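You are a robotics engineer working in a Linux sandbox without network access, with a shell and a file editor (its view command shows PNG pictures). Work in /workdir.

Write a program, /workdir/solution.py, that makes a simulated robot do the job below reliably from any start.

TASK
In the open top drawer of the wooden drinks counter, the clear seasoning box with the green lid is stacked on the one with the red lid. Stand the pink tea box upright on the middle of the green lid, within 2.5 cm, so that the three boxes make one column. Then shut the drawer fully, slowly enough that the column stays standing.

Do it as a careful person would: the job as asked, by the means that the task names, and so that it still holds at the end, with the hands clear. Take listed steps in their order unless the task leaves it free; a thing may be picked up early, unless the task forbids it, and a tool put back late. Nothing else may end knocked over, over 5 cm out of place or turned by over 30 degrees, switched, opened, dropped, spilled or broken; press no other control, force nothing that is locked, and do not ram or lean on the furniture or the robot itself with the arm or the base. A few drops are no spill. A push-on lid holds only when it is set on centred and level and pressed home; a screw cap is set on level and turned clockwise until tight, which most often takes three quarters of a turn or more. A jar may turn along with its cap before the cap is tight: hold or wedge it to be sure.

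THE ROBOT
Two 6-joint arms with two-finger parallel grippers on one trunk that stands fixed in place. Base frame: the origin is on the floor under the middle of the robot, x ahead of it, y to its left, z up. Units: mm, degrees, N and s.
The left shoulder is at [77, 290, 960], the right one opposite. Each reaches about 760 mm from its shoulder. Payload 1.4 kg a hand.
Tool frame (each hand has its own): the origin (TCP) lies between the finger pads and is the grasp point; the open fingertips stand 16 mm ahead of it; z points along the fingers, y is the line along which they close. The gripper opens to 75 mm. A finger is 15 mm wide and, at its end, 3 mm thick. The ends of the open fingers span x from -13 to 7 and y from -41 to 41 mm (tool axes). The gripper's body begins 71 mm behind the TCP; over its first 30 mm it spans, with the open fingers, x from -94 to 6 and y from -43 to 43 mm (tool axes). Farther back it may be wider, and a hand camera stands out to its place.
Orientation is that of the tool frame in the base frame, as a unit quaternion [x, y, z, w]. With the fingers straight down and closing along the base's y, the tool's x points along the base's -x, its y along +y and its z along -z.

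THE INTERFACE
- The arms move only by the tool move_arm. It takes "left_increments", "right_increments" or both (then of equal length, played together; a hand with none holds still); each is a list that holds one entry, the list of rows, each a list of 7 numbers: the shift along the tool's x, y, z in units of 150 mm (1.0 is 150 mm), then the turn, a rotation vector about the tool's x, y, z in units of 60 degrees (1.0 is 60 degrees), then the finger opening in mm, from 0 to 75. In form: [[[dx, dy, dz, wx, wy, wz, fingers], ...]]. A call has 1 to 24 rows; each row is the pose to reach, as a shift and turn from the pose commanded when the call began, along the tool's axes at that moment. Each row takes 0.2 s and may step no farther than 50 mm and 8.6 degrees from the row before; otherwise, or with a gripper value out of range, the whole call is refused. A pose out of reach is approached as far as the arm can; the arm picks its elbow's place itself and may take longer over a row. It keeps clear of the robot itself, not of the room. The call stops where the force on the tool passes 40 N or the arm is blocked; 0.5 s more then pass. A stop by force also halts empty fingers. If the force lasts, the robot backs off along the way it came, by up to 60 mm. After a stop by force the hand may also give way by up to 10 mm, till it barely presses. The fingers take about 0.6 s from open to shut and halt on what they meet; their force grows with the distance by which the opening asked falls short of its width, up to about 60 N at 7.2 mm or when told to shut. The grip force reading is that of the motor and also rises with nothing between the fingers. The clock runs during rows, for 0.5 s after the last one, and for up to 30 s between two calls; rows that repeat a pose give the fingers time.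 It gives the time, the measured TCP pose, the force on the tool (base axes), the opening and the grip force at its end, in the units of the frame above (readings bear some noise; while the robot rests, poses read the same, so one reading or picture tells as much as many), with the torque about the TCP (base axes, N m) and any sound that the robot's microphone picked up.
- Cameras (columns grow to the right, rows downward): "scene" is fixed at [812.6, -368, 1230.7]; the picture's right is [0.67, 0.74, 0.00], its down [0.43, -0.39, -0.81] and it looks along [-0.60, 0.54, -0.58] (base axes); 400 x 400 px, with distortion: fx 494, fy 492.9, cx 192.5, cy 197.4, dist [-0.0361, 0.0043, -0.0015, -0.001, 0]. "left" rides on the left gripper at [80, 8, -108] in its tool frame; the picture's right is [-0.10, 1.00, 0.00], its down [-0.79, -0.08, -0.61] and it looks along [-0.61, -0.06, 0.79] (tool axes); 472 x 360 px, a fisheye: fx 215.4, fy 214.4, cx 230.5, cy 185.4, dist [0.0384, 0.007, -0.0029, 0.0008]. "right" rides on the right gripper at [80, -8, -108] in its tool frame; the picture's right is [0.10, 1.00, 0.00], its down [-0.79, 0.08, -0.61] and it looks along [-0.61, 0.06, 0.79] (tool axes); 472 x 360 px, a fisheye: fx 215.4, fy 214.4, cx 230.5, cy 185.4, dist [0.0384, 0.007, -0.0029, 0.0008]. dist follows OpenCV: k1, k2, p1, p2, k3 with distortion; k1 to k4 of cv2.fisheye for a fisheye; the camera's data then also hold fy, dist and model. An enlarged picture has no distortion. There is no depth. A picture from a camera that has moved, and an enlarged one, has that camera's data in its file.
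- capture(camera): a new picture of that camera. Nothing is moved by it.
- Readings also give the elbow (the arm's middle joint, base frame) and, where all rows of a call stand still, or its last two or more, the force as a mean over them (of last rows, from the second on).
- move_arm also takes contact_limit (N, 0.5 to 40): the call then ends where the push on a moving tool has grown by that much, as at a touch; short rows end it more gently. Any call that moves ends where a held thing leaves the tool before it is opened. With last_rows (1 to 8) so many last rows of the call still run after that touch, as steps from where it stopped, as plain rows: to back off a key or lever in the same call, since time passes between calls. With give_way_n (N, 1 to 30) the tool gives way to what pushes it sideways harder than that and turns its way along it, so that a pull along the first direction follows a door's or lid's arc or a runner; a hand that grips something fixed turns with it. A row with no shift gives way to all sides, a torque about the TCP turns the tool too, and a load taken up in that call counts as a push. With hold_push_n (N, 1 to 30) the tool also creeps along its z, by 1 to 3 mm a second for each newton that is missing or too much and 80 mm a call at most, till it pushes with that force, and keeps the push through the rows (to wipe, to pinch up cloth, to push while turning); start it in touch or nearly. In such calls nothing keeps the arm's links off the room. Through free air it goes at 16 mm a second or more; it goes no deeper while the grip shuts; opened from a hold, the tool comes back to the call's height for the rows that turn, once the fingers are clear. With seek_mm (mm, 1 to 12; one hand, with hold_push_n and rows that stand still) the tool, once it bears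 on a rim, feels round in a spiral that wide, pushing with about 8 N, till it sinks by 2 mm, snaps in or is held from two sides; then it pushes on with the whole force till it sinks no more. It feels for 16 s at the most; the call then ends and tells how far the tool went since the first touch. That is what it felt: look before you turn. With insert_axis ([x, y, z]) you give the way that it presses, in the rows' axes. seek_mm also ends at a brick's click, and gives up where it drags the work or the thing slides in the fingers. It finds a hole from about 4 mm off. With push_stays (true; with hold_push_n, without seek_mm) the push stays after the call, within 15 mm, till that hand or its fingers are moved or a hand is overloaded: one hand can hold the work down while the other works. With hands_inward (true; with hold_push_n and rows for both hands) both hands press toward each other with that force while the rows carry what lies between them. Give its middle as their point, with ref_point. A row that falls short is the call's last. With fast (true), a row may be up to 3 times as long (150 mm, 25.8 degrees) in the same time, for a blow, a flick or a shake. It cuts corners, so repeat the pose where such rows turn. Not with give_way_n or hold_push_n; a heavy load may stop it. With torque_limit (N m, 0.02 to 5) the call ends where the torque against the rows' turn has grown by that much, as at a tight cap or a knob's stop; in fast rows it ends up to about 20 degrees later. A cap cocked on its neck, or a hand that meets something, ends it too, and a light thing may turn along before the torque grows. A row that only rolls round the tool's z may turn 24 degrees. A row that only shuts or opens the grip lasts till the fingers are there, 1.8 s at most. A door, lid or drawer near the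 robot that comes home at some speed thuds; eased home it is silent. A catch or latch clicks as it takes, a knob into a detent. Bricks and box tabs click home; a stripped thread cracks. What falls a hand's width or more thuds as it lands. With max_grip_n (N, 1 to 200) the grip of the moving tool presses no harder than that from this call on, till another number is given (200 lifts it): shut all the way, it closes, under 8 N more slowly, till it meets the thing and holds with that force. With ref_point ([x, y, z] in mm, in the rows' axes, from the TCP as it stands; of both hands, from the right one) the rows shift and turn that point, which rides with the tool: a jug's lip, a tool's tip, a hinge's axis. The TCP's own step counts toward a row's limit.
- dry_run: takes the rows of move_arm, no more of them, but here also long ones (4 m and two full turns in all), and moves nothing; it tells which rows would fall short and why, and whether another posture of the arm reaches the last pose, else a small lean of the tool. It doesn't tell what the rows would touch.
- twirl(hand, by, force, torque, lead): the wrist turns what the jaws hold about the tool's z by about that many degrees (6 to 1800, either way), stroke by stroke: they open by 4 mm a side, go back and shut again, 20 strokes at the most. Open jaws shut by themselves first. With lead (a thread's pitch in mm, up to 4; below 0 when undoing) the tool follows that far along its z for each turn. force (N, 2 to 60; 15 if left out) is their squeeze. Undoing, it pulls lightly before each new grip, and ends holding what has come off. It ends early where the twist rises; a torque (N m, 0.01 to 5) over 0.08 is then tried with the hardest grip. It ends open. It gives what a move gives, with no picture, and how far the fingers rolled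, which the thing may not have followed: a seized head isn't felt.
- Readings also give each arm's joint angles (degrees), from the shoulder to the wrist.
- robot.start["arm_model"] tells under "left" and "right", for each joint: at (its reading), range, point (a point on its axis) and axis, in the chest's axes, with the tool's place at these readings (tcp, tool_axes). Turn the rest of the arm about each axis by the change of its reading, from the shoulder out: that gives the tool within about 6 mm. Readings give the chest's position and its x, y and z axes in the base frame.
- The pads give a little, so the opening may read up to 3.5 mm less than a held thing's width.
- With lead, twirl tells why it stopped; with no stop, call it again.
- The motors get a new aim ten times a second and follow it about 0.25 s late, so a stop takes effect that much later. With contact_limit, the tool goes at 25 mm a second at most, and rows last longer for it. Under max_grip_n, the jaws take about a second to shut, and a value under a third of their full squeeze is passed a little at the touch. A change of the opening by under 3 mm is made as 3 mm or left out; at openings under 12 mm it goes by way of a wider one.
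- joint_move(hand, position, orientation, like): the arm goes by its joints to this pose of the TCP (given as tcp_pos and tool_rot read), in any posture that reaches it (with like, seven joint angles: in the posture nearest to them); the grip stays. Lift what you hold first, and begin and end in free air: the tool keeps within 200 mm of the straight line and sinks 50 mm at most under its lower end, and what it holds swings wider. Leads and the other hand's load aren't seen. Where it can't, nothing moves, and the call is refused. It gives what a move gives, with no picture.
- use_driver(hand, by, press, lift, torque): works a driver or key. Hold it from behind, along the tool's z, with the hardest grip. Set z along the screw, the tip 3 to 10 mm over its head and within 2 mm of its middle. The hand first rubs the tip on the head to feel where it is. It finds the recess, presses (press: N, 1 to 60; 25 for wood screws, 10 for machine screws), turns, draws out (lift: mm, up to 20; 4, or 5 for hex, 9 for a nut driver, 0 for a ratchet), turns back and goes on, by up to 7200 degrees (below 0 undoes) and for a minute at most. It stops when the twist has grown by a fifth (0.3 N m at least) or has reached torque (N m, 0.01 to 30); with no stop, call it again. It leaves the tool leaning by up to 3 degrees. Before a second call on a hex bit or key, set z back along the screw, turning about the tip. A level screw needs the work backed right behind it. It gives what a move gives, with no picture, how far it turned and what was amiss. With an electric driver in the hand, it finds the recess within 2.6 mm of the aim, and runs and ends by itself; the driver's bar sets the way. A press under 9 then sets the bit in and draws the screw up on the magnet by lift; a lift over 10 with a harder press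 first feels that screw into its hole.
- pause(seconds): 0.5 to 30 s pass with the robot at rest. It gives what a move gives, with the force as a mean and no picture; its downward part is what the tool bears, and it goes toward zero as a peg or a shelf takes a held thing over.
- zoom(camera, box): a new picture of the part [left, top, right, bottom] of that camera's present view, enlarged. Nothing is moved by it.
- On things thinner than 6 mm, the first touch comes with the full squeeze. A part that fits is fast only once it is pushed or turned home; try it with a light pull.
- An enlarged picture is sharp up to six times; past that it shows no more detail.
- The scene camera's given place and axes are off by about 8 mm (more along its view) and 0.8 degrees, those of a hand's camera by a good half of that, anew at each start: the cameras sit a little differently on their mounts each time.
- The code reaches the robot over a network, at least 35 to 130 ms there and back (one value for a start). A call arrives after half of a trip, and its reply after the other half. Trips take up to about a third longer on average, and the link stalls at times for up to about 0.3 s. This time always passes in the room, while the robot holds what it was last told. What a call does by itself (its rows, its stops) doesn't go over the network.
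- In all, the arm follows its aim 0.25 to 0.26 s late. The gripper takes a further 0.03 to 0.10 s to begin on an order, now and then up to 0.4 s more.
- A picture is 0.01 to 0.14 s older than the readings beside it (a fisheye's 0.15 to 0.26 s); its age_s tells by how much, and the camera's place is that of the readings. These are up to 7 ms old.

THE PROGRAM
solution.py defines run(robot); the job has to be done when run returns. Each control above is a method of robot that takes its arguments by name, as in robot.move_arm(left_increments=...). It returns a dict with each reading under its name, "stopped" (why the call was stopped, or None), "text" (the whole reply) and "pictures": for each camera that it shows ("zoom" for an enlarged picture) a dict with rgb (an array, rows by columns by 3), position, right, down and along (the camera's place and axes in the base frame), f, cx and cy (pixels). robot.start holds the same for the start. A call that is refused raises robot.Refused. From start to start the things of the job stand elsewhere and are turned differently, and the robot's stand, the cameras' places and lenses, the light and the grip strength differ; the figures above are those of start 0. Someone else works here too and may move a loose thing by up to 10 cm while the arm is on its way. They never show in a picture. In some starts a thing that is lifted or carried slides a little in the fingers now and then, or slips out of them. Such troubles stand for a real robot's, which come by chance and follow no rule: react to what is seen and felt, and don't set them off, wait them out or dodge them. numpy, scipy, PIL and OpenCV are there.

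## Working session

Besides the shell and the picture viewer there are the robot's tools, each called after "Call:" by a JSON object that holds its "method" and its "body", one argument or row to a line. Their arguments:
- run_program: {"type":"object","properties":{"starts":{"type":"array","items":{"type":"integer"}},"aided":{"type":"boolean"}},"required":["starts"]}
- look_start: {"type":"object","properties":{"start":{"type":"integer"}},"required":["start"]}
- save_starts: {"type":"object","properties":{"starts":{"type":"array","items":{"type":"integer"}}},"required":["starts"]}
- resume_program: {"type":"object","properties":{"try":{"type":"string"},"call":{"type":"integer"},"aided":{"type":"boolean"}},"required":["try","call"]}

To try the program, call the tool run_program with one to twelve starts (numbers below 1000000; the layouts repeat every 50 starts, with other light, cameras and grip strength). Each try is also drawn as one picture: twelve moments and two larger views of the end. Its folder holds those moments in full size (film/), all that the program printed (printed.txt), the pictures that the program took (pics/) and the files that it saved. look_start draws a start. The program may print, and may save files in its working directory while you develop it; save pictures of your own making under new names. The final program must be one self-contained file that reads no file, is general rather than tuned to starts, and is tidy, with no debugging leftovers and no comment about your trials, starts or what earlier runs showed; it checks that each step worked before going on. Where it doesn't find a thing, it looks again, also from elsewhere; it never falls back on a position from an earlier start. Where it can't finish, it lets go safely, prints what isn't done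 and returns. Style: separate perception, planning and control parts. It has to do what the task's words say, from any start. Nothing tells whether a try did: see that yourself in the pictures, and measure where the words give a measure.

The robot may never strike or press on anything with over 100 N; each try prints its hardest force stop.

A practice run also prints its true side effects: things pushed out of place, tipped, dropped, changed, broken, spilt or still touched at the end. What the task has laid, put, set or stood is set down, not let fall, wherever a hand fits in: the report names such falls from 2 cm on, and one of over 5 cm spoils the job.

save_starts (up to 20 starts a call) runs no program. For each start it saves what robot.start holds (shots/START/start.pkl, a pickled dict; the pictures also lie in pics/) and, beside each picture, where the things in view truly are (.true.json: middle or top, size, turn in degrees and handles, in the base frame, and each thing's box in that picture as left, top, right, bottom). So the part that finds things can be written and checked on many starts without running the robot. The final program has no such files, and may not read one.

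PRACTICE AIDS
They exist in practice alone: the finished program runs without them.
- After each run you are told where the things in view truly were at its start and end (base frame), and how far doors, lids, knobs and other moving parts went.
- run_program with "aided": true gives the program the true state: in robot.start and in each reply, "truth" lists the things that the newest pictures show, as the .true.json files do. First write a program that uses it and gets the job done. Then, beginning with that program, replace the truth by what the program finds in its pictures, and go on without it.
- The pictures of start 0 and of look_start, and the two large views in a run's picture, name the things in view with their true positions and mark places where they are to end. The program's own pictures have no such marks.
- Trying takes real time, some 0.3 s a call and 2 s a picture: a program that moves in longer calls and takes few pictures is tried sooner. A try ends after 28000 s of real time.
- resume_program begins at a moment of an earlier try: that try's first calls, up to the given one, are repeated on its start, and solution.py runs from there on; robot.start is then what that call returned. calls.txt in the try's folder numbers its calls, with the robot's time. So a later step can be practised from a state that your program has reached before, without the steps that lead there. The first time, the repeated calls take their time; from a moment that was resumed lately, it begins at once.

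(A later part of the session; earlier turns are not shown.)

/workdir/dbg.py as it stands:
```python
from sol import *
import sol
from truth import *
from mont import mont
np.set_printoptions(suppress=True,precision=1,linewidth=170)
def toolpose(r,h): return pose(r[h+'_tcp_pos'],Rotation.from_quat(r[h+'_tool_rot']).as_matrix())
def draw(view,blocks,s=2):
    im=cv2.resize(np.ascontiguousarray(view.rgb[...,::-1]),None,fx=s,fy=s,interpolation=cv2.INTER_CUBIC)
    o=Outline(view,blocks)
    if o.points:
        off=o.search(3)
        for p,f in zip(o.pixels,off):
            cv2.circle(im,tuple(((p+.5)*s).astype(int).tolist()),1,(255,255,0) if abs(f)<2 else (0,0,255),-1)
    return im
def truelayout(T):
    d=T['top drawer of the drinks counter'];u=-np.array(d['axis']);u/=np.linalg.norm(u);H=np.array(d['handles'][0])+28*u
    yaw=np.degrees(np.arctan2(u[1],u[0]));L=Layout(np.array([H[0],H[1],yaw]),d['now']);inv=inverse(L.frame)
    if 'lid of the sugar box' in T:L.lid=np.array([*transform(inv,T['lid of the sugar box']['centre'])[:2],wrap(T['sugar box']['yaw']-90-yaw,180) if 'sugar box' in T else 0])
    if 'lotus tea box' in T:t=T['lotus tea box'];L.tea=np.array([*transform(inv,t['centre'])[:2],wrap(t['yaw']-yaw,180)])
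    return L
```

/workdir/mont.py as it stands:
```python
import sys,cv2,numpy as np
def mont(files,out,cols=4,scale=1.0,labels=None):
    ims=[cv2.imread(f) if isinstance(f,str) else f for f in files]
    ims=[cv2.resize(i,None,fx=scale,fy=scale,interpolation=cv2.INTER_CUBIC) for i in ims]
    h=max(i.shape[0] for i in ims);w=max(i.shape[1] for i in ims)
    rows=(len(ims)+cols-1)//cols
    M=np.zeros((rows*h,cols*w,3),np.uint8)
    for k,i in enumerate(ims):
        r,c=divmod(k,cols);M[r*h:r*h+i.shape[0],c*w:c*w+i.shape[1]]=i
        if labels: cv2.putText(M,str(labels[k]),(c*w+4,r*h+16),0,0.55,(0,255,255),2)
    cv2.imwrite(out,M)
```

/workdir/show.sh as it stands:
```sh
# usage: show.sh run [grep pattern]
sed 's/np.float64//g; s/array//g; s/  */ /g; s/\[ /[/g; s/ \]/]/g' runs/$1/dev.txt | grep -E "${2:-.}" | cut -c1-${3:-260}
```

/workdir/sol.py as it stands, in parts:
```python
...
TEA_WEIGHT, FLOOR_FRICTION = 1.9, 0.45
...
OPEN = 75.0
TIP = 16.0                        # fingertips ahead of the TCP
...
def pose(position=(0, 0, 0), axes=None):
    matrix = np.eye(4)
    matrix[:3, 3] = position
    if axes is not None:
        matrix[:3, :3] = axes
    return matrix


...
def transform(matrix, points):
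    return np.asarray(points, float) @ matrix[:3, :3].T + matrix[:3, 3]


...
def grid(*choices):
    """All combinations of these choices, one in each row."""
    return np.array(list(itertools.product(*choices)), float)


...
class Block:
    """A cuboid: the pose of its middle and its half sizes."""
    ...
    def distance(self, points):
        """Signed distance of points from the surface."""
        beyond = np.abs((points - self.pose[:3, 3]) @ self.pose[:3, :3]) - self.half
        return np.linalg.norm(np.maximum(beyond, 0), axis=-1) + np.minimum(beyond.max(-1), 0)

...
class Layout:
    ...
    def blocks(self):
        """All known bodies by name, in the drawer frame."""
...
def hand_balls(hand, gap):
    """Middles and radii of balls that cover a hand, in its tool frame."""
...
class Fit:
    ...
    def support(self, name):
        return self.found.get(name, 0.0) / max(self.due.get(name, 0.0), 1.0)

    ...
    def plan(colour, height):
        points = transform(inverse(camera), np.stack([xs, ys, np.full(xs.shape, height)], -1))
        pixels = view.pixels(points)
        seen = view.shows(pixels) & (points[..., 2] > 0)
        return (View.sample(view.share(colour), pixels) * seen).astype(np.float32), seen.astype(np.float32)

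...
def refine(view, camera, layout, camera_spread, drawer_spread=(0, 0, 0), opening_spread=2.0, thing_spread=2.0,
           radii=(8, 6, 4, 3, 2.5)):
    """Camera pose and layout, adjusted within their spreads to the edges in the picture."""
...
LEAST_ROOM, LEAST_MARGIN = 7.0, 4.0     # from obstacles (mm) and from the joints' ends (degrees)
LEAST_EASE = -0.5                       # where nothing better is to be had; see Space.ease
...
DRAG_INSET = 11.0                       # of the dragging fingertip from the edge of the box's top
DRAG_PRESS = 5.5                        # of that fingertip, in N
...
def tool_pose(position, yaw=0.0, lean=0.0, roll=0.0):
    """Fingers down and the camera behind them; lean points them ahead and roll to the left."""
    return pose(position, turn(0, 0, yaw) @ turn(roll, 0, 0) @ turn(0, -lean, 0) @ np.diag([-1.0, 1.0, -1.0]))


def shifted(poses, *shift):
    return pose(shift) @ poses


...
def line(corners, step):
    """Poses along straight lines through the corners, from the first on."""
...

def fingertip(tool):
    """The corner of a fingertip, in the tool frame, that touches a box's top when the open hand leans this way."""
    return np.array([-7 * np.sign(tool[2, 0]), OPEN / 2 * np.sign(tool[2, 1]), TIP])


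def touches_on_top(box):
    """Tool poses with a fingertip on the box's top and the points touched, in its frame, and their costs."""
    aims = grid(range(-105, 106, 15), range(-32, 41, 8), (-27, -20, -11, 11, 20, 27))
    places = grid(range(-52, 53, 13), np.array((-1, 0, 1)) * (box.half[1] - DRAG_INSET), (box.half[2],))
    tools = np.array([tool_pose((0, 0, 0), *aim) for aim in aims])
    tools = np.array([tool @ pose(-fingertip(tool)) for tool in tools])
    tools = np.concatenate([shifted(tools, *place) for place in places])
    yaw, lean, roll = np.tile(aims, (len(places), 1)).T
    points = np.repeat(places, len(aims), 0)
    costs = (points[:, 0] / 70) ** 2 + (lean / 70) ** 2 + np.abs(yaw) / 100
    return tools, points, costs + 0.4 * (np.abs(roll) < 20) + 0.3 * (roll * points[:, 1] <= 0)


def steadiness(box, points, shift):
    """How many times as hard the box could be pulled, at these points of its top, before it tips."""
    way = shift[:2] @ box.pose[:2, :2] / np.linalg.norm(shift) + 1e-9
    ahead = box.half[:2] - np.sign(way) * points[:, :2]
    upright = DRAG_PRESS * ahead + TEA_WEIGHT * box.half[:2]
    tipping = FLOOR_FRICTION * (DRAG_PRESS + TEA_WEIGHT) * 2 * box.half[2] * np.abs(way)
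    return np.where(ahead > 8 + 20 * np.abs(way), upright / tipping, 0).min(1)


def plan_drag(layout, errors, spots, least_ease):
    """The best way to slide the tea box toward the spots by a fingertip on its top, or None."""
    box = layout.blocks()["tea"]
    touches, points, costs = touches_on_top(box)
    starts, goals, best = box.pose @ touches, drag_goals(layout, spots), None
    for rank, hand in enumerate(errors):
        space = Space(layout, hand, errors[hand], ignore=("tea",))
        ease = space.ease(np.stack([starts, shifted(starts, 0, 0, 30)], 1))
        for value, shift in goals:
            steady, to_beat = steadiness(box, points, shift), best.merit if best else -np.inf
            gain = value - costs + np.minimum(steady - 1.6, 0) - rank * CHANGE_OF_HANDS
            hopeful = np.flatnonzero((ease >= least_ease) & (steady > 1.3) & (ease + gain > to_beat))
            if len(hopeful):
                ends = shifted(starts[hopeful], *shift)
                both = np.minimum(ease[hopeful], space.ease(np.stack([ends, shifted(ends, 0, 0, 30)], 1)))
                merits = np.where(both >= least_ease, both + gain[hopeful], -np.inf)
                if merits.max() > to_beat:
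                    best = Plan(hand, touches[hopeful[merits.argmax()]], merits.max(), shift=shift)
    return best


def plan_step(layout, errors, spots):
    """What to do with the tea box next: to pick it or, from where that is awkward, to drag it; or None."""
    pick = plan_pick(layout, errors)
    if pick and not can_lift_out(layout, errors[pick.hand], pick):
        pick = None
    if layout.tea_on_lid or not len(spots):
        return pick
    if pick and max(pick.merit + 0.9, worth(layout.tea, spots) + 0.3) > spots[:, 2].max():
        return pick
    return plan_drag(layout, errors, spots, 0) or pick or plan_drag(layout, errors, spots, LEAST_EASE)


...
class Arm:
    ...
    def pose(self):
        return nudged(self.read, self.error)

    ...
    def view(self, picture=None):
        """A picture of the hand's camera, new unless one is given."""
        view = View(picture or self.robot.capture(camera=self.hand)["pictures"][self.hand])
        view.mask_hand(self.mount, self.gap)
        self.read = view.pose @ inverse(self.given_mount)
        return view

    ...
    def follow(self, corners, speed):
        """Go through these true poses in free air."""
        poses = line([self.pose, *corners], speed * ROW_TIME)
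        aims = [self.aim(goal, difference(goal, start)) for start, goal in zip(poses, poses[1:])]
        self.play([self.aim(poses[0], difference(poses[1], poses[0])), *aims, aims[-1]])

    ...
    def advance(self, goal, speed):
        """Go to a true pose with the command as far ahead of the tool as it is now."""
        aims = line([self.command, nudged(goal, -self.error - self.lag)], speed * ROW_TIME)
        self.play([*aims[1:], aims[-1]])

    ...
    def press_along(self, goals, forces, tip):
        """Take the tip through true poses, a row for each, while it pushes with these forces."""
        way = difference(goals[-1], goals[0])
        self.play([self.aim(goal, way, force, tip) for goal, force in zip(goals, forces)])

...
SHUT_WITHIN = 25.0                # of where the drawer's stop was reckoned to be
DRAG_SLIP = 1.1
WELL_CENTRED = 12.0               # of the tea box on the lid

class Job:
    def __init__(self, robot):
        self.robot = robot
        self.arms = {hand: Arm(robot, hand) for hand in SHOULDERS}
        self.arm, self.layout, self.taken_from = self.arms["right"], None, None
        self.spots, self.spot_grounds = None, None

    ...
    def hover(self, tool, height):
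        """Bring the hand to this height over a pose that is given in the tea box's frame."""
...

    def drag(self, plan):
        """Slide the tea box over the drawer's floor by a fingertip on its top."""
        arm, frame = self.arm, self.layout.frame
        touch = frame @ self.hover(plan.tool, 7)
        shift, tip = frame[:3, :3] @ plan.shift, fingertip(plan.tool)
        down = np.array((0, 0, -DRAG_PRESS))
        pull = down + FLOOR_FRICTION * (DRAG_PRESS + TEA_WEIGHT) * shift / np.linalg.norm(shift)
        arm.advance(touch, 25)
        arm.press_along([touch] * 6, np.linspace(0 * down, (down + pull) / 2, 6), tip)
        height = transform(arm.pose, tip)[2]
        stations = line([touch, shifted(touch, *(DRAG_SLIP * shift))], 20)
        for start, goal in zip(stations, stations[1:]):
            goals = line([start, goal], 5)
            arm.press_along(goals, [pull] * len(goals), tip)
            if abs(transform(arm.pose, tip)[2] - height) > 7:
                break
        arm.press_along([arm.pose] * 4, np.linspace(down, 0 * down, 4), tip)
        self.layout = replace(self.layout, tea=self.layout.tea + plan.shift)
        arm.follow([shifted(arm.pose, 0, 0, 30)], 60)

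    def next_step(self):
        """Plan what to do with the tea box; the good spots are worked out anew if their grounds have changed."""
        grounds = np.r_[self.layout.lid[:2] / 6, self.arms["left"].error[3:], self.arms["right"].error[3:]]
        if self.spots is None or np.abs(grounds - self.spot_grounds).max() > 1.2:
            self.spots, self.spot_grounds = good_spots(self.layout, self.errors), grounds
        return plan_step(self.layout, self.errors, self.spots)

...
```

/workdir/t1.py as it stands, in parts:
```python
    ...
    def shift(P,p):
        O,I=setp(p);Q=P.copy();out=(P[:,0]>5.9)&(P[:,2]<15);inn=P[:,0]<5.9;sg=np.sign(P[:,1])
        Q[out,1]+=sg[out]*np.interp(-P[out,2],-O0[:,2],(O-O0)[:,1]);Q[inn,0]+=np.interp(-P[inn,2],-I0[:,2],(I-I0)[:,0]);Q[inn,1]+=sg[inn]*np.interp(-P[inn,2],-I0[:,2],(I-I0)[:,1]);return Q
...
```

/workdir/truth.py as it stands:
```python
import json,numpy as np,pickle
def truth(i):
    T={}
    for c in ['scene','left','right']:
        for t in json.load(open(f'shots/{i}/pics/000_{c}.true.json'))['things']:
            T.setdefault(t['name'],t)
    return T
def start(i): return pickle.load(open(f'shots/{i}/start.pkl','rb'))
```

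```bash
cd /workdir; cat src/c_find*
```

```text
def seen_from(camera, layout):
    """The layout's blocks in the frame of a camera that stands at this pose in the base frame."""
    into = inverse(camera) @ layout.frame
    return {name: block.moved(into) for name, block in layout.blocks().items()}


def drawer_candidates(view, camera, count=6):
    """Likely drawer poses: a wooden strip at the panel's height, with the green lid behind it."""
    cell, reach = 4.0, 100
    xs, ys = np.meshgrid(np.arange(-100, 1100, cell), np.arange(-800, 800, cell))

    def plan(colour, height):
        points = transform(inverse(camera), np.stack([xs, ys, np.full(xs.shape, height)], -1))
        pixels = view.pixels(points)
        seen = view.shows(pixels) & (points[..., 2] > 0)
        return (View.sample(view.share(colour), pixels) * seen).astype(np.float32), seen.astype(np.float32)

    wood, seen = plan("wood", PANEL_TOP)
    wood -= 0.5 * seen
    green = cv2.blur(plan("green", LID_TOP)[0], (13, 13))
    green = np.minimum(2 * cv2.dilate(green, np.ones((45, 45), np.uint8)), 1)
    dx, dy = np.meshgrid(*[np.arange(-reach, reach + 1) * cell] * 2)
    found = []
    for yaw in range(-110, 111, 3):
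        cos, sin = np.cos(np.radians(yaw)), np.sin(np.radians(yaw))
        u, v = cos * dx + sin * dy, np.abs(cos * dy - sin * dx)
        strip = (u >= 0) & (u <= PANEL_THICK)
        regions = ((1.0, strip & (v < PANEL_HALF)), (-0.3, strip & (v > PANEL_HALF + 8) & (v < PANEL_HALF + 40)),
                   (-0.6, (u > 28) & (u < 50) & (v < INNER_HALF)), (-0.4, (u > 50) & (u < 230) & (v < 130)))
        kernel = sum(weight * region / region.sum() for weight, region in regions).astype(np.float32)
        score = cv2.filter2D(wood, -1, kernel, borderType=cv2.BORDER_CONSTANT)
        score += 0.5 * np.roll(green, (-round(140 * sin / cell), -round(140 * cos / cell)), (0, 1))
        score[(np.hypot(xs, ys) > 750) | (xs * cos + ys * sin < 50)] = -9
        best = np.unravel_index(score.argmax(), score.shape)
        found.append((score[best], np.array([xs[best], ys[best], yaw], float)))
    chosen = []
    for _, drawer in sorted(found, key=lambda item: -item[0]):
        if all(np.hypot(*(drawer - other)[:2]) > 25 or abs(drawer[2] - other[2]) > 5 for other in chosen):
            chosen.append(drawer)
    return chosen[:count]


def fits_in_drawer(block, slack):
    corners = block.corners()
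    return np.abs(corners[:, 1]).max() < INNER_HALF + slack and corners[:, 0].min() > INNER_FRONT - slack


def search_block(view, camera, layout, name, size, foot):
    """The place (u, v, yaw) at which a block of this size best covers the colour of the lid or the tea box, or None."""
    into, half = inverse(camera) @ layout.frame, np.array(size) / 2
    eye = inverse(into)
    share = view.share(COLOUR_OF[name]) * view.free
    pixels = np.argwhere(view.free[::2, ::2])[:, ::-1] * 2
    rays, votes = view.rays(pixels), 2 * share[pixels[:, 1], pixels[:, 0]] - 1
    others = [block for other, block in seen_from(camera, layout).items()
              if other not in (name, "floor") and not (name == "lid" and other == "stack")]
    hidden_from = np.min([block.entry(rays) for block in others], axis=0)
    downward = rays @ eye[:3, :3].T
    depth = (foot + 1.5 * half[2] - eye[2, 3]) / np.minimum(downward[:, 2], -1e-3)
    spots = eye[:2, 3] + downward[:, :2] * depth[:, None]
    inside = (np.abs(spots[:, 1]) < INNER_HALF + 25) & (np.abs(spots[:, 0] - 200) < 210) & (depth > 0)
    labels = cv2.connectedComponents((share > 0.5).astype(np.uint8))[1][pixels[:, 1], pixels[:, 0]]
    areas = np.bincount(labels[inside & (labels > 0)], minlength=1)
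    best = (15, None)
    for label in [label for label in np.argsort(-areas)[:2] if areas[label] > 25]:
        middle = spots[inside & (labels == label)].mean(0)
        near = np.flatnonzero(np.linalg.norm(spots - middle, axis=1) < 170)
        thinning = 1 + len(near) // 1200
        near = near[::thinning]

        def score(place):
            block = Block(level_pose(*place, foot + half[2]), half)
            if not fits_in_drawer(block, 14):
                return -np.inf
            return thinning * votes[near][block.moved(into).entry(rays[near]) < hidden_from[near]].sum()

        steps = (-36, -18, 0, 18, 36)
        place = max((np.array([*(middle + (du, dv)), yaw]) for du in steps for dv in steps
                     for yaw in range(-90, 90, 15)), key=score)
        for step in (8, 4, 4, 2):
            place = max((place + step * np.array(way) * (1, 1, 0.7)
                         for way in itertools.product((0, -1, 1), repeat=3)), key=score)
        if score(place) > best[0]:
            best = (score(place), place)
    return best[1]


def contrast_after(view, blocks, motions, weights, across):
    """Mean contrast across the outlines of the blocks after each of these motions in the camera's frame."""
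    outline = Outline(view, blocks)
    if not outline.points:
        return np.zeros(len(motions))
    moved = view.pixels(np.einsum("kij,nj->nki", motions[:, :3, :3], outline.placed(blocks)) + motions[:, :3, 3])
    step = across * outline.normals[:, None]
    weights = outline.weights * np.array([weights.get(name, 0.0) for name in outline.names])
    return weights @ np.clip(outline.contrast(moved - step, moved + step), -4, 4) / max(weights.sum(), 1e-6)


def aim_camera(view, camera, layout):
    """The camera's pose turned, by some degrees, so that the drawer's outlines fit roughly."""
    turns = grid(range(-7, 8), range(-7, 8), range(-6, 7, 2))
    motions = np.array([pose(axes=turn(*-vector)) for vector in turns])
    weights = {"lid": 1, "tea": 1, "panel": 1, "left wall": 0.2, "right wall": 0.2, "worktop": 0.2}
    score = contrast_after(view, seen_from(camera, layout), motions, weights, 0.015 * view.focal[0])
    return camera @ pose(axes=turn(*turns[np.argmax(score - 0.002 * (turns ** 2).sum(1))]))


def best_shift(view, camera, layout, shifts, names):
    """Of the shifts (u, v, yaw) in the drawer frame, the one that lays the named bodies best on the picture."""
    into = inverse(camera) @ layout.frame
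    motions = into @ np.array([level_pose(*shift) for shift in shifts]) @ inverse(into)
    return shifts[contrast_after(view, seen_from(camera, layout), motions, dict.fromkeys(names, 1), 2.0).argmax()]


def refine(view, camera, layout, camera_spread, drawer_spread=(0, 0, 0), opening_spread=2.0, thing_spread=2.0,
           radii=(8, 6, 4, 3, 2.5)):
    """Camera pose and layout, adjusted within their spreads to the edges in the picture."""
    def changed(values):
        return nudged(camera, values[:6]), replace(
            layout, drawer=layout.drawer + values[6:9], opening=layout.opening + values[9],
            lid=None if layout.lid is None else layout.lid + values[10:13],
            tea=None if layout.tea is None else layout.tea + values[13:16])

    spread = np.r_[np.repeat(camera_spread, 3), drawer_spread, opening_spread,
                   np.array([1, 1, 0.7]) * thing_spread, np.array([2, 2, 1.5]) * thing_spread]
    fit = fit_edges(view, lambda values: seen_from(*changed(values)), spread, radii)
    return (*changed(fit.values), fit)


def settle(view, camera, layout, spread, thing_spread):
    """Like refine, with a wider search where that fits badly, and with care for the panel's parallel edges."""
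    def best(tries):
        return max(tries, key=lambda result: result[2].total)

    aimed, found, fit = result = refine(view, camera, layout, spread, thing_spread=thing_spread)
    if fit.denies("tea") or fit.denies("lid"):
        aimed, found, fit = result = best([result, refine(view, camera, layout, spread, thing_spread=thing_spread,
                                                          radii=(18, 14, 10, 8, 6, 4, 3, 2.5))])
    if fit.denies("panel", 0.8) and fit.total > 400:
        pivot = layout.frame @ layout.blocks()["lid"].pose
        swung = [pivot @ pose(axes=turn(0, angle, 0)) @ inverse(pivot) @ aimed for angle in (0, -2, 2, -4, 4, -7, 7)]
        aimed = best([refine(view, start, layout, spread, opening_spread=0, thing_spread=0) for start in swung])[0]
        result = refine(view, aimed, layout, spread, thing_spread=0.5)
    return result


def find_lid(view, camera, layout):
    """The layout with the green lid where its colour is, or without a lid."""
    bare = replace(layout, tea=None, lid=None)
    return replace(layout, lid=search_block(view, camera, bare, "lid", LID_SIZE, LID_TOP - LID_SIZE[2]))


def find_tea(view, camera, layout):
    """The layout with the tea box where and how it best fits the picture, or without one."""
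    length, width, height = TEA_SIZE
    guesses = [(1, layout)] if layout.tea is not None else []
    for size, foot, likelihood in ((TEA_SIZE, FLOOR, 1), (TEA_SIZE, LID_TOP, 1),
                                   ((length, height, width), FLOOR, 0.85), ((height, width, length), FLOOR, 0.85)):
        place = search_block(view, camera, layout, "tea", size, foot)
        if place is not None and (foot == FLOOR or np.linalg.norm((place - layout.lid)[:2]) < 60):
            guesses.append((likelihood, replace(layout, tea=place, tea_size=size, tea_foot=foot)))
    best = (0, replace(layout, tea=None))
    for likelihood, guess in guesses:
        _, found, fit = refine(view, camera, guess, (2, 0.5), thing_spread=3)
        merit = likelihood * fit.found.get("tea", 0) * fit.support("tea")
        if fit.confirms("tea", 0.55) and fits_in_drawer(found.blocks()["tea"], 7) and merit > best[0]:
            best = (merit, found)
    return best[1]


def find_drawer(view, camera, spread, hints=()):
    """The layout from one picture and perhaps some hints at the drawer's pose, or None."""
    best = (-np.inf, None, None)
    for drawer in [*hints, *drawer_candidates(view, camera)]:
        layout = Layout(drawer, 300.0)
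        for steps in ((range(-27, 28, 3), (0,), range(-6, 7)), ((-2, 0, 2), range(-120, 121, 3), (-1, 0, 1))):
            shift = best_shift(view, camera, layout, list(itertools.product(*steps)),
                               ("panel", "left wall", "right wall")[:1 if len(steps[1]) == 1 else 3])
            layout = Layout(np.r_[transform(layout.frame, (*shift[:2], 0))[:2], layout.drawer[2] + shift[2]], 300.0)
        layout = find_lid(view, camera, layout)
        if layout.lid is None:
            continue
        aimed, layout, fit = refine(view, camera, layout, spread, (20, 20, 4), 0, 10, (10, 8, 6, 4, 3, 2.5))
        merit = fit.total - 0.3 * sum(fit.due.values())
        walled = fit.confirms("left wall", 0.7) or fit.confirms("right wall", 0.7)
        if walled and fit.confirms("panel") and fit.confirms("lid", 0.75) and merit > best[0]:
            best = (merit, aimed, layout)
    return best[2] and find_tea(view, best[1], find_opening(view, *best[1:]))


def find_opening(view, camera, layout):
    """The layout with the worktop's edge where the picture has it."""
    shifts = [(shift, 0, 0) for shift in sorted(range(-120, 121, 2), key=abs)]
    moved = replace(layout, opening=layout.opening + best_shift(view, camera, layout, shifts, ("worktop",))[0])
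    _, moved, fit = refine(view, camera, moved, (0, 0), thing_spread=0)
    return moved if fit.confirms("worktop", 0.15) else layout


def track(view, camera, layout, doubt, afresh):
    """A hand camera's pose and the layout, brought up to date by its picture; or None if that doesn't fit.

    The tea box is searched for if afresh is set, and both it and the lid are if they have left their places.
    """
    def lid_gone(fit):
        return fit.denies("lid") and not layout.tea_on_lid and camera[2, 3] > LID_TOP + 70

    known = replace(layout, tea=None) if afresh and not layout.tea_on_lid else layout
    if doubt > 20:
        camera = aim_camera(view, camera, known)
    spread = (max(doubt / 2, 4), max(doubt / 15, 1))
    aimed, found, fit = settle(view, camera, known, spread, 2 if afresh else 0.5)
    if known.tea is not None and (fit.denies("tea") or lid_gone(fit)):
        afresh = True
        aimed, found, fit = refine(view, camera, replace(known, tea=None), spread, thing_spread=0.5)
    if lid_gone(fit):
        aimed, bare, _ = refine(view, camera, replace(found, lid=None), spread)
        found = find_tea(view, aimed, replace(bare, lid=layout.lid)) if afresh else bare
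        if not found.tea_on_lid:
            aimed, found, fit = refine(view, aimed, find_lid(view, aimed, bare), (4, 1), thing_spread=4)
            if not fit.confirms("lid"):
                return None
    if afresh:
        aimed, found, fit = refine(view, aimed, find_tea(view, aimed, found), (3, 0.7))
    return (aimed, found) if fit.total > max(120, 0.5 * sum(fit.due.values())) else None


def find_held(view, mount, held, panel):
    """The tea box in the tool frame, where it may have slid between the fingers; or None.

    The drawer's front panel, given in the camera's frame, may hide a part of it.
    """
    view = copy.copy(view)
    pixels = np.argwhere(view.free)[:, ::-1]
    near_panel = np.isfinite(Block(panel.pose, panel.half + 12).entry(view.rays(pixels)))
    hidden = np.zeros_like(view.free)
    hidden[view.free > 0] = near_panel & (view.share("wood")[view.free > 0] > 0.3)
    view.free = view.free & ~cv2.dilate(hidden, np.ones((7, 7), np.uint8))
    pixels = np.argwhere(view.free[::6, ::6])[:, ::-1] * 6
    rays, votes = view.rays(pixels), 2 * view.share("pink")[pixels[:, 1], pixels[:, 0]] - 1
    spread = np.array((8, 1, 8, 0.7, 8, 0.7))

    def slid(change):
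        return Block(nudged(held.pose, change), held.half)

    def scene(change):
        return {"tea": slid(change).moved(inverse(mount))}

    def merit(change):
        covered = votes[np.isfinite(scene(change)["tea"].entry(rays))].sum()
        return covered / max(votes[votes > 0].sum(), 200) - 0.005 * ((change / spread) ** 2).sum()

    shifts_and_turns = itertools.product(range(-24, 25, 8), range(-8, 33, 8), range(-40, 41, 8))
    changes = [np.array((x, 0, z, 0, pitch, 0), float) for x, z, pitch in shifts_and_turns]
    starts = [np.zeros(6)] + sorted(changes, key=merit)[-3:]
    fits = [fit_edges(view, scene, spread, (12, 8, 6, 4, 3), start) for start in starts]
    best = max(fits, key=lambda fit: merit(fit.values) + 0.2 * fit.support("tea"))
    return slid(best.values) if best.confirms("tea", 0.5) and best.found["tea"] > 200 else None
```

```bash
cd /workdir; sh show.sh 018_start17 "." 150 > /tmp/a.txt; n=$(grep -n "z \[6.4 2.6 -7.2\]" /tmp/a.txt | head -1 | cut -d: -f1); sed -n "$((n+7)),$((n+20))p" /tmp/a.txt | cut -c1-120; echo;  sh show.sh 017_start9 "." 150 > /tmp/a.txt; n=$(grep -n "PLAN" /tmp/a.txt | sed -n 2p | cut -d: -f1); sed -n "$((n+7)),$((n+19))p" /tmp/a.txt | cut -c1-120; cat q3.py | head -30
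```

```text
 #330 t601.2 right rows 4 d [15.7 -7.4 12.1] at [601.2, 61.7, 656.6] F [-4.2, -3.2, 2.4] gap 74.9 0.0 ['stops so far: 8'
 #331 t602.2 right rows 2 d [1.9 -2.3 0.1] at [600.9, 60.4, 656.4] F [-6.1, -3.9, 3.1] gap 74.9 0.1 ['stops so far: 8']
 #332 t603.6 right rows 3 d [6. -3.1 5.6] at [600.7, 60.3, 648.0] F [-11.8, -7.7, 5.9] gap 74.9 0.1 ['stops so far: 8']
 #333 t605.4 right rows 6 d [31.5 -46.4 5.7] at [599.0, 54.0, 647.6] F [-7.4, -4.0, 8.9] gap 74.9 0.0 ['stops so far: 8'
 #334 t607.0 right rows 5 d [-9.3 -31.8 -1.7] at [607.5, 32.9, 647.1] F [10.0, 8.4, -1.4] gap 74.9 0.5 ['stops so far: 8
 #335 t608.6 right rows 5 d [-3.8 -18. -2.8] at [608.4, 12.6, 646.1] F [-1.5, 1.8, 4.3] gap 74.9 0.1 ['stops so far: 8']
 #336 t610.2 right rows 5 d [-4. -17.9 -2.7] at [608.1, -8.7, 646.0] F [0.4, 3.2, 3.5] gap 74.9 0.2 ['stops so far: 8']
 #337 t611.8 right rows 5 d [-4.2 -17.8 -2.7] at [609.0, -27.6, 646.1] F [3.9, 5.0, 2.5] gap 74.9 0.0 ['stops so far: 8'
 #338 t613.2 right rows 4 d [-48.7 49.9 -18.1] at [609.9, -25.8, 648.9] F [0.9, 0.6, -1.8] gap 74.9 0.1 ['stops so far: 
 #339 t614.8 right rows 5 d [-22.8 12.1 -26.1] at [613.4, -23.7, 688.7] F [4.2, 2.9, -2.1] gap 74.9 0.0 ['stops so far: 
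 #340 t619.3 right rows 15 d [-33. 39.3 -222.4] at [493.6, -38.1, 889.8] F [-5.5, -4.3, -1.3] gap 74.9 0.2 ['stops so fa
LOOK #341 ok d18 err [0.6 1.6 0.6 1.8 -0.8 -0.4] at [102.2 7.9 890.2] lid [116. -105.8 -18.8] op299 tea [236.2 43.1 2.] 
PLAN right m0.3 z [7.1 0. -7.1] x [-7.1 0. -7.1] p [-24. 0. 11.5] shift None 0.8s
 #342 t625.2 right rows 15 d [-57. 38.7 203.9] at [606.5, 0.3, 717.1] F [-0.6, -0.3, 1.5] gap 74.9 0.0 ['stops so far: 8

 #12 t32.6 right rows 3 d [3.6 -2.9 7.2] at [447.8, 127.9, 668.7] F [-4.4, -4.2, 2.1] gap 75.1 0.1 
 #13 t33.8 right rows 3 d [4.6 -3.1 6.6] at [446.2, 127.2, 659.5] F [-4.8, -4.4, 2.7] gap 75.1 0.1 
 #14 t35.6 right rows 6 d [38.2 -30.4 4.1] at [449.6, 122.2, 656.5] F [-4.5, -2.2, 7.3] gap 75.1 0.1 
 #15 t37.2 right rows 5 d [0.8 -22.6 -11.1] at [456.0, 111.3, 656.1] F [2.6, 5.6, 3.0] gap 75.1 0.4 
 #16 t38.9 right rows 5 d [1.8 -12.3 -7.] at [461.7, 95.6, 656.0] F [-1.3, 2.5, 5.3] gap 75.1 0.4 
 #17 t40.5 right rows 5 d [1.8 -12.4 -6.9] at [466.9, 81.9, 656.0] F [2.1, 5.2, 3.1] gap 75.1 0.2 
 #18 t42.0 right rows 5 d [1.9 -12.4 -6.9] at [472.1, 67.1, 656.0] F [3.0, 4.6, 4.9] gap 75.1 0.1 
 #19 t43.4 right rows 4 d [-37.3 29.8 -6.6] at [471.2, 68.8, 658.3] F [-4.4, -2.9, 3.2] gap 75.1 0.2 
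 #20 t45.0 right rows 5 d [-17.3 16.2 -27.2] at [470.5, 68.5, 685.1] F [4.0, 3.1, -3.2] gap 75.1 0.0 
 #21 t49.7 right rows 15 d [-36.7 45.9 -208.] at [439.4, -12.0, 897.2] F [1.5, 0.3, 1.9] gap 75.1 0.0 
LOOK #22 ok d17 err [12.3 -6.6 -2. -3.2 -2. 3.7] at [111.7 21.5 895.1] lid [132. -75.5 -0.] op301 tea [200.5 85.5 5.3] 5
PLAN right m0.8 z [4.5 0. -8.9] x [-8.9 0. -4.5] p [0. 0. 11.5] shift None 0.9s
 #23 t55.5 right rows 13 d [-49.2 46.8 171.8] at [449.6, 77.9, 733.0] F [-4.1, -4.8, 1.1] gap 75.1 0.1 
import pickle,sys,numpy as np
from dbg import *
def states(run):
    L=pickle.load(open(f'runs/{run}/log.pkl','rb'));n=0;out={};last=None
    for k,kw,r in L:
        if k=='start':continue
        if k=='look': out[n]=(r,last,lastmove);continue
        n+=1;last=r
        if k=='move_arm':lastmove=r
    return out
if __name__=='__main__':
  for run,n in(('014_start7',33),('014_start7',92),('014_start17',39)):
    S=states(run)
    if n not in S: print(S.keys());continue
    st,cap,mv=S[n]
    lay=Layout(**st['layout']);hand=st['hand'];held=Block(st['held'],np.array(TEA_SIZE)/2)
    here=inverse(lay.frame)@nudged(toolpose(mv,hand),st['error'])
    sp=Space(lay,hand,st['error'],st['gap'],held)
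    tool=plan_place(lay,hand,st['error'],held,on_lid(lay,0))
    beside=shifted(tool,0,here[1,3]-lay.lid[1],CARRY)
    print(run,n,'here',here[:3,3],'beside',beside[:3,3],'ease',sp.ease(beside[None,None]),'room',sp.room(np.array([here,beside])),'margin',sp.margin(np.array([here,beside])))
    for g in(beside,shifted(tool,0,0,CARRY)):
        w=sp.route(here,g);print(' route',w and [p[:3,3] for p in w])
        P=line([here,g],12);print(' room',sp.room(P),'\n margin',sp.margin(P))
        print({k:round(sp.room(P,[k]).min(),1) for k in sp.blocks})
```

```bash
cd /workdir; cat src/b_perception*
```

```text
# ======================================================================================
# Perception
# ======================================================================================

COLOUR_OF = {"panel": "wood", "lid": "green", "tea": "pink", "left wall": "light",
             "right wall": "light", "worktop": "not wood", "fingers": "dark"}
LEAST_STEP = {"wood": 0.07, "not wood": 0.07, "green": 0.06, "pink": 0.018, "light": 0.05, "dark": 0.07}


class View:
    """A picture with its lens, its colour maps and the part that the hand leaves free."""

    def __init__(self, picture):
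        left, _, right = np.linalg.svd(np.array([picture["right"], picture["down"], picture["along"]]).T)
        self.pose = pose(picture["position"], left @ right)
        self.focal = np.array([picture["f"], picture.get("fy", picture["f"])])
        self.middle = np.array([picture["cx"], picture["cy"]])
        self.fisheye = picture.get("model") == "fisheye"
        self.dist = np.array(picture.get("dist", np.zeros(5)), float)
        self.rgb = picture["rgb"]
        red, green, blue = cv2.GaussianBlur(self.rgb.astype(np.float32), (0, 0), 0.8).transpose(2, 0, 1)
        bright = (red + green + blue) / 3 + 12
        self.free = np.zeros(bright.shape, np.uint8)
        self.free[2:-2, 2:-2] = 1
        if self.fisheye:
            rows, columns = np.indices(bright.shape)
            self.free[np.hypot(columns - self.middle[0], rows - self.middle[1]) > 1.05 * self.focal[0]] = 0
        magenta, warm = ((red + blue) / 2 - green) / bright, (red - blue) / bright
        washed_out = 1.5 * np.clip((red - 235) / 15, 0, 1) * np.maximum(magenta, 0)         # by overexposure
        magenta -= np.median(magenta[self.free > 0])
        warm -= np.percentile(warm[self.free > 0], 35)
        self.magenta = magenta + washed_out
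        wood = np.clip(warm, 0, 0.9) * np.clip((0.2 - np.abs(magenta + 0.03)) / 0.08, 0, 1)
        self.maps = {"pink": np.clip(magenta, -0.02, 0.22), "green": np.clip(-magenta, 0.03, 0.8),
                     "wood": wood, "not wood": -wood, "light": np.log(bright), "dark": -np.log(bright)}

    def pixels(self, points):
        """Pixels of points given in the camera's frame."""
        k = self.dist
        if self.fisheye:
            radius = np.hypot(points[..., 0], points[..., 1]) + 1e-9
            angle = np.arctan2(radius, points[..., 2])
            square = angle * angle
            bent = angle * (1 + square * (k[0] + square * (k[1] + square * (k[2] + square * k[3]))))
            flat = points[..., :2] * (bent / radius)[..., None]
        else:
            flat = points[..., :2] / np.maximum(points[..., 2:], 1e-3)
            square = np.minimum((flat * flat).sum(-1, keepdims=True), 2.0)
            flat = flat * (1 + square * (k[0] + square * k[1]) + 2 * (flat @ k[[3, 2]])[..., None]) + square * k[[3, 2]]
        return flat * self.focal + self.middle

    def rays(self, pixels):
        """Directions in the camera's frame of these pixels."""
        flat = (np.asarray(pixels, float) - self.middle) / self.focal
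        guess = flat.copy()
        for _ in range(5):
            radius = np.linalg.norm(guess, axis=-1, keepdims=True) + 1e-9
            rays = np.concatenate([guess, radius / np.tan(radius) if self.fisheye else radius ** 0], -1)
            guess += flat - (self.pixels(rays) - self.middle) / self.focal
        return rays

    @staticmethod
    def sample(image, pixels):
        places = np.clip(pixels, -9, 2000).astype(np.float32).reshape(pixels.shape[0], -1, 2)
        return cv2.remap(image, places, None, cv2.INTER_LINEAR,
                         borderMode=cv2.BORDER_REPLICATE).reshape(pixels.shape[:-1])

    def shows(self, pixels):
        return self.sample(self.free, pixels) > 0

    def share(self, colour):
        """How surely each pixel has the colour of the lid, the tea box or the wood (0 to 1)."""
        if colour == "green":
            return np.clip((-self.magenta - 0.22) / 0.1, 0, 1)
        if colour == "pink":
            return np.clip((self.magenta - 0.055) / 0.04, 0, 1) * (self.magenta < 0.4)
        return np.clip((self.maps["wood"] - 0.22) / 0.2, 0, 1)

    def mask_hand(self, mount, gap):
        """Mark the fingers and the hand, given the camera's pose in the tool frame."""
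        shift = (0, (gap - OPEN) / 2, 0)
        finger = np.vstack([FINGER_INNER[::-1], [(2, 39, TIP + 1)], FINGER_OUTER, [(6, 62, -75), (-60, 30, -75)]])
        finger = finger + shift
        body = [(6, -60, -60), (6, 60, -60), (6, 60, -72), (6, 35, -140), (6, -35, -140), (6, -60, -72)]
        for polygon in (finger, finger * (1, -1, 1), np.array(body, float)):
            self.mask(transform(inverse(mount), polygon))

    def mask(self, polygon):
        """Mark what a polygon, given in the camera's frame, hides."""
        dense = np.linspace(polygon, np.roll(polygon, -1, 0), 6, axis=1).reshape(-1, 3)
        covered = cv2.fillPoly(np.zeros_like(self.free), [self.pixels(dense).round().astype(np.int32)], 1)
        reach = 2 * int(self.focal[0] / 50) + 1
        self.free[cv2.dilate(covered, np.ones((reach, reach), np.uint8)) > 0] = 0

    def mask_block(self, block):
        for face in ((0, 1, 3, 2), (4, 5, 7, 6), (0, 1, 5, 4), (2, 3, 7, 6), (0, 2, 6, 4), (1, 3, 7, 5)):
            self.mask(block.corners()[list(face)])


def block_edges(name, block):
    """Edges of a block to look for: (start, end, a point on their inner side), in its own frame."""
    eye, half = inverse(block.pose)[:3, 3], block.half
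    if name.endswith("wall"):
        if eye[2] < half[2] + 25:
            return []
        return [(half * (-1, side, 1), half * (0.3, side, 1), half * (0, 0, 1)) for side in (-1, 1)]
    if name == "worktop":
        return [(half * (-1, -1, -1), half * (-1, 1, -1), half * (-1, 0, 1))]
    edges = []
    for along in range(3):
        first, second = (along + 1) % 3, (along + 2) % 3
        for a, b in itertools.product((-1, 1), repeat=2):
            if (a * eye[first] > half[first]) != (b * eye[second] > half[second]):
                ends = np.zeros((2, 3))
                ends[:, first], ends[:, second], ends[:, along] = a, b, (-1, 1)
                edges.append((*(ends * half), np.zeros(3)))
    if name == "panel" and eye[0] > half[0] and eye[2] > half[2]:
        rim = np.array([half[0], INNER_HALF, half[2] - PANEL_TOP + WALL_TOP])
        edges.append((rim * (1, -1, 1), rim, half * (0, 0, 1)))
    return edges


def finger_edges():
    edges = []
    for side in ((1, 1, 1), (1, -1, 1)):
        for line, inward in ((FINGER_OUTER, (0, -5, 0)), (FINGER_INNER, (0, 5, 0))):
            line = np.array(line, float)
            edges += [(a * side, b * side, (a + inward) * side) for a, b in zip(line, line[1:])]
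        edges.append((np.array((6, 38.3, TIP)) * side, np.array((6, 40.3, TIP)) * side, np.array((6, 39, 0)) * side))
    return edges


class Outline:
    """Points along the visible edges of blocks that are given in the camera's frame."""

    def __init__(self, view, blocks):
        self.view = view
        self.points, pixels, normals, weights, names = {}, [], [], [], []
        for name, block in blocks.items():
            if name not in COLOUR_OF:
                continue
            edges = finger_edges() if name == "fingers" else block_edges(name, block)
            if not edges:
                continue
            local, step, inner = self._along(edges, 2.0 if name == "fingers" else 4.0)
            points = transform(block.pose, local)
            at = view.pixels(points)
            tangent = view.pixels(transform(block.pose, local + step)) - at
            spacing = np.linalg.norm(tangent, axis=1) + 1e-9
            normal = tangent[:, ::-1] * (1, -1) / spacing[:, None]
            inward = view.pixels(transform(block.pose, local + 0.02 * inner)) - at
            normal *= -np.sign((inward * normal).sum(1))[:, None]
            seen = (points[:, 2] > 5) & view.shows(at) & (spacing > 0.5)
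            for other, obstacle in blocks.items():
                if other not in (name, "fingers"):
                    seen &= obstacle.entry(points) > 1 - 4 / np.linalg.norm(points, axis=1)
            if seen.any():
                self.points[name] = local[seen]
                pixels.append(at[seen])
                normals.append(normal[seen])
                weights.append(np.minimum(spacing[seen] / 8, 1))
                names += [name] * seen.sum()
        self.names = np.array(names)
        if names:
            self.pixels, self.normals, self.weights = np.vstack(pixels), np.vstack(normals), np.hstack(weights)

    @staticmethod
    def _along(edges, spacing):
        points, steps, inner = [], [], []
        for start, end, inside in edges:
            count = max(1, int(np.linalg.norm(end - start) / spacing))
            step = (end - start) / count
            points.append(start + step * (np.arange(count) + 0.5)[:, None])
            steps.append(np.tile(step, (count, 1)))
            inner.append(inside - points[-1])
        return np.vstack(points), np.vstack(steps), np.vstack(inner)

    def placed(self, blocks):
        return np.vstack([transform(blocks[name].pose, local) for name, local in self.points.items()])

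    def contrast(self, inner, outer):
        """Fall of each point's colour from inner to outer pixels, in its least steps."""
        fall = np.zeros(inner.shape[:-1])
        for name in self.points:
            own, colour = self.names == name, COLOUR_OF[name]
            image = self.view.maps[colour]
            fall[own] = (View.sample(image, inner[own]) - View.sample(image, outer[own])) / LEAST_STEP[colour]
        return fall * (self.view.shows(inner) & self.view.shows(outer))

    def search(self, radius):
        """Offset along its normal of the picture's edge at each point; nan where there is none."""
        offsets = np.arange(-radius - 0.5, radius + 0.6, 0.5)
        normal = self.normals[:, None]
        line = self.pixels[:, None] + offsets[:, None] * normal
        aside = normal[..., ::-1] * (1.5, -1.5)
        fall = sum(self.contrast(line + k * aside - normal, line + k * aside + normal) for k in (-1, 0, 1)) / 3
        before, peak, after = fall[:, :-2], fall[:, 1:-1], fall[:, 2:]
        merit = np.where((peak >= before) & (peak > after) & (peak > 1), peak, 0)
        best = np.argmax(merit * np.exp(-(offsets[1:-1] / radius) ** 2), axis=1)
        rows = np.arange(len(best))
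        before, peak, after = before[rows, best], peak[rows, best], after[rows, best]
        fine = 0.25 * (before - after) / np.minimum(before - 2 * peak + after, -1e-9)
        return np.where(merit[rows, best] > 0, offsets[1:-1][best] + fine, np.nan)


@dataclass
class Fit:
    """Fitted values, and for each body the edge length (px) due to be seen and the part that was."""
    values: np.ndarray
    due: dict = field(default_factory=dict)
    found: dict = field(default_factory=dict)

    @property
    def total(self):
        return sum(self.found.values())

    def support(self, name):
        return self.found.get(name, 0.0) / max(self.due.get(name, 0.0), 1.0)

    def confirms(self, name, least=0.6):
        return self.found.get(name, 0.0) > 50 and self.support(name) > least

    def denies(self, name, least=0.6):
        return self.due.get(name, 0.0) > 80 and self.support(name) < least


def fit_edges(view, scene, spread, radii, start=None):
    """Values near zero (by spread) for which the blocks of scene(values) lie on the picture's edges."""
    spread = np.array(spread, float)
    values = np.zeros(len(spread)) if start is None else np.array(start, float)
    loose = np.flatnonzero(spread)
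    for radius in radii:
        blocks = scene(values)
        outline = Outline(view, blocks)
        if not outline.points:
            return Fit(values)
        offsets = outline.search(radius)
        hit = np.isfinite(offsets)
        slopes = np.zeros((len(offsets), len(loose)))
        for column, index in enumerate(loose):
            changed = values + 0.01 * (np.arange(len(values)) == index)
            moved = view.pixels(outline.placed(scene(changed))) - outline.pixels
            slopes[:, column] = (moved * outline.normals).sum(1) / 0.01
        slopes, prior, step = slopes[hit], spread[loose] ** -2, np.zeros(len(loose))
        for scale in np.geomspace(radius, max(0.7, radius / 4), 5):
            weights = outline.weights[hit] / (1 + ((offsets[hit] - slopes @ step) / scale) ** 2) ** 2
            step = np.linalg.solve(slopes.T @ (slopes * weights[:, None]) + np.diag(prior),
                                   slopes.T @ (weights * offsets[hit]) - prior * values[loose])
        values[loose] += step
    fit, outline = Fit(values), Outline(view, scene(values))
    if outline.points:
        close = np.abs(outline.search(3)) < 2.0
        for name in outline.points:
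            lengths = 8 * outline.weights * (outline.names == name)
            fit.due[name], fit.found[name] = lengths.sum(), lengths[close].sum()
    return fit


def find_mount(picture, tool):
    """Pose of a hand's camera in its tool frame, from the outline of the open fingers."""
    view = View(picture)
    given = inverse(tool) @ view.pose

    def scene(values):
        return {"fingers": Block(inverse(nudged(given, values)), np.zeros(3))}

    spread = (3, 3, 3, 0.4, 0.4, 0.4)
    fits = [fit_edges(view, scene, spread, (8, 6, 4, 3, 2), (0, y, z, 0, 0, 0))
            for y, z in ((0, 0), (-4, -3), (4, -3), (-4, 3), (4, 3))]
    best = max(fits, key=lambda fit: fit.support("fingers"))
    return nudged(given, best.values) if best.confirms("fingers") else None
```

```bash
cd /workdir; python - <<'E'
import re
def sub(f,a,b):
    s=open(f).read();assert s.count(a)==1,(f,a,s.count(a));open(f,'w').write(s.replace(a,b))
import glob
P,=glob.glob('src/d_plan*');J,=glob.glob('src/f_job*');C,=glob.glob('src/c_find*')
s=open(P).read()
a=s.index('def fingertip');b=s.index('def steadiness')
s=s[:a]+'''def fingertip(tool):
    """The corner, in the tool frame, by which the upper finger of an open hand that leans this way touches a top."""
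    return np.array([-7 * np.sign(tool[2, 0]), OPEN / 2 * np.sign(tool[2, 1]), TIP])


def touches_on_top(box):
    """Tool poses with one fingertip on the box's top and the other beside it, the points touched, and their costs.

    Poses and points are given in the box's frame.
    """
    places = grid(range(-52, 53, 13), np.array((-1, 0, 1)) * (box.half[1] - DRAG_INSET), (box.half[2],))
    body, hand = Block(pose(), box.half), hand_balls("right", OPEN)[0]
    tools, points, costs = [], [], []
    for yaw, lean, roll in grid(range(-105, 106, 15), range(-32, 41, 8), (-27, -20, -11, 11, 20, 27)):
        tool = tool_pose((0, 0, 0), yaw, lean, roll)
        tool = tool @ pose(-fingertip(tool))
        lower_finger = transform(tool, hand[hand[:, 1] * roll < 0])
        for place in places[body.distance(places[:, None] + lower_finger).min(1) > LEAST_ROOM]:
            tools.append(shifted(tool, *place))
            points.append(place)
            costs.append((place[0] / 70) ** 2 + (lean / 70) ** 2 + abs(yaw) / 100 + 0.6 * (abs(roll) != 20)
                         + 0.3 * (roll * place[1] <= 0))
    return np.array(tools), np.array(points), np.array(costs)


'''+s[b:]
open(P,'w').write(s)
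sub(P,'''def plan_drag(layout, errors, spots, least_ease):
    """The best way to slide the tea box toward the spots by a fingertip on its top, or None."""
    box = layout.blocks()["tea"]
    touches, points, costs = touches_on_top(box)
''','''def plan_drag(layout, errors, spots, failures, least_ease):
    """The best way to slide the tea box toward the spots by a fingertip on its top, or None.

    The hand is not readily leant as it was in drags that have failed.
    """
    box = layout.blocks()["tea"]
    touches, points, costs = touches_on_top(box)
    for failure in failures:
        costs += np.linalg.norm(touches[:, 2, :3] - failure.tool[2, :3], axis=1) < 0.05
''')
sub(P,"ends = shifted(starts[hopeful], *shift)","ends = shifted(starts[hopeful], *(1.2 * shift))")
sub(P,"def plan_step(layout, errors, spots):","def plan_step(layout, errors, spots, failures):")
sub(P,"    return plan_drag(layout, errors, spots, 0) or pick or plan_drag(layout, errors, spots, LEAST_EASE)",
"    return (plan_drag(layout, errors, spots, failures, 0) or pick\n            or plan_drag(layout, errors, spots, failures, LEAST_EASE))")
sub(C,'''def find_held(''','''def stays_behind(view, camera, layout, shift):
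    """Whether the tea box is seen at its old place rather than shifted by this much along the drawer's floor."""
    fits = [refine(view, camera, replace(layout, tea=layout.tea + (*(part * shift[:2]), 0)), (2, 1), thing_spread=1)[2]
            for part in (0, 1)]
    return fits[0].support("tea") > fits[1].support("tea") + 0.1


def find_held(''')
s=open(J).read()
a=s.index('    def drag(');b=s.index('    def next_step')
s=s[:a]+'''    def drag(self, plan):
        """Slide the tea box over the drawer's floor by a fingertip on its top, as long as it comes along."""
        arm, frame = self.arm, self.layout.frame
        touch = self.hover(plan.tool, 7)
        tip, down = fingertip(plan.tool), np.array((0, 0, -DRAG_PRESS))
        pull = frame[:3, :3] @ plan.shift * FLOOR_FRICTION * (DRAG_PRESS + TEA_WEIGHT) / np.linalg.norm(plan.shift)
        stations = frame @ line([touch, shifted(touch, *(DRAG_SLIP * plan.shift))], DRAG_STEP)
        self.failed_drags.append(plan)
        arm.advance(stations[0], 25)
        first = transform(self.here, tip)
        arm.press_along([stations[0]] * 6, np.linspace(0 * down, down + pull / 2, 6), tip)
        for start, goal in zip(stations, stations[1:]):
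            gone = transform(self.here, tip) - first
            if abs(transform(self.here, tip)[2] - transform(touch, tip)[2]) > 8:
                break
            if np.linalg.norm(gone) > 10 and stays_behind(arm.view(), arm.pose @ arm.mount, self.layout, gone):
                break
            arm.press_along(line([start, goal], 5), [down + pull] * 4, tip)
        else:
            self.failed_drags.pop()
            self.layout = replace(self.layout, tea=self.layout.tea + plan.shift)
        arm.press_along([arm.pose] * 4, np.linspace(down, 0 * down, 4), tip)
        arm.follow([shifted(arm.pose, 0, 0, 30)], 60)

'''+s[b:]
s=s.replace("DRAG_SLIP = 1.1\n","DRAG_STEP, DRAG_SLIP = 12.0, 1.1\n").replace("self.spots, self.spot_grounds = None, None","self.spots, self.spot_grounds, self.failed_drags = None, None, []").replace("plan_step(self.layout, self.errors, self.spots)","plan_step(self.layout, self.errors, self.spots, self.failed_drags)")
open(J,'w').write(s)
E
cat cov.py; cat dbg.py | head -20
```

```text
from dbg import *
import sys,time
from multiprocessing import Pool
SP={}
for i in range(30):
    L=truelayout(truth(i));SP.setdefault(tuple(L.drawer.round()),L)
def one(k):
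    L=SP[k];rng=np.random.default_rng(abs(int(k[0]+k[1])));out='%s\n'%(k,)
    for v in (134,104,80,50,20):
        out+='v%4d '%v
        for u in (87,100,120):
            E={h:rng.normal(size=6)*(4,4,4,1.5,2.2,2.2) for h in rng.permutation(['left','right'])}
            if 'S' not in locals():S=good_spots(L,E)
            l=replace(L,tea=np.array([u,v,0.]));s=''
            for it in range(7):
                p=plan_step(l,E,S)
                if p is None:s+='X';break
                if p.shift is None:s+=p.hand[0].upper();break
                s+=p.hand[0]+('%d'%round(np.degrees(np.arctan2(-p.tool[1,1]*0-p.tool[0,1],p.tool[1,1]))) if abs(p.tool[0,1])>.55 else '');l=replace(l,tea=l.tea+p.shift);E={p.hand:E[p.hand],**E}
            else:s+='?'
            out+='%-18s'%s
        out+='\n'
    return out
if __name__=='__main__':
    t0=time.time()
    for o in Pool(2).imap(one,[list(SP)[int(a)] for a in sys.argv[1:]]):print(o,time.time()-t0,flush=True)
from sol import *
import sol
from truth import *
from mont import mont
np.set_printoptions(suppress=True,precision=1,linewidth=170)
def toolpose(r,h): return pose(r[h+'_tcp_pos'],Rotation.from_quat(r[h+'_tool_rot']).as_matrix())
def draw(view,blocks,s=2):
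    im=cv2.resize(np.ascontiguousarray(view.rgb[...,::-1]),None,fx=s,fy=s,interpolation=cv2.INTER_CUBIC)
    o=Outline(view,blocks)
    if o.points:
        off=o.search(3)
        for p,f in zip(o.pixels,off):
            cv2.circle(im,tuple(((p+.5)*s).astype(int).tolist()),1,(255,255,0) if abs(f)<2 else (0,0,255),-1)
    return im
def truelayout(T):
    d=T['top drawer of the drinks counter'];u=-np.array(d['axis']);u/=np.linalg.norm(u);H=np.array(d['handles'][0])+28*u
    yaw=np.degrees(np.arctan2(u[1],u[0]));L=Layout(np.array([H[0],H[1],yaw]),d['now']);inv=inverse(L.frame)
    if 'lid of the sugar box' in T:L.lid=np.array([*transform(inv,T['lid of the sugar box']['centre'])[:2],wrap(T['sugar box']['yaw']-90-yaw,180) if 'sugar box' in T else 0])
    if 'lotus tea box' in T:t=T['lotus tea box'];L.tea=np.array([*transform(inv,t['centre'])[:2],wrap(t['yaw']-yaw,180)])
    return L
```

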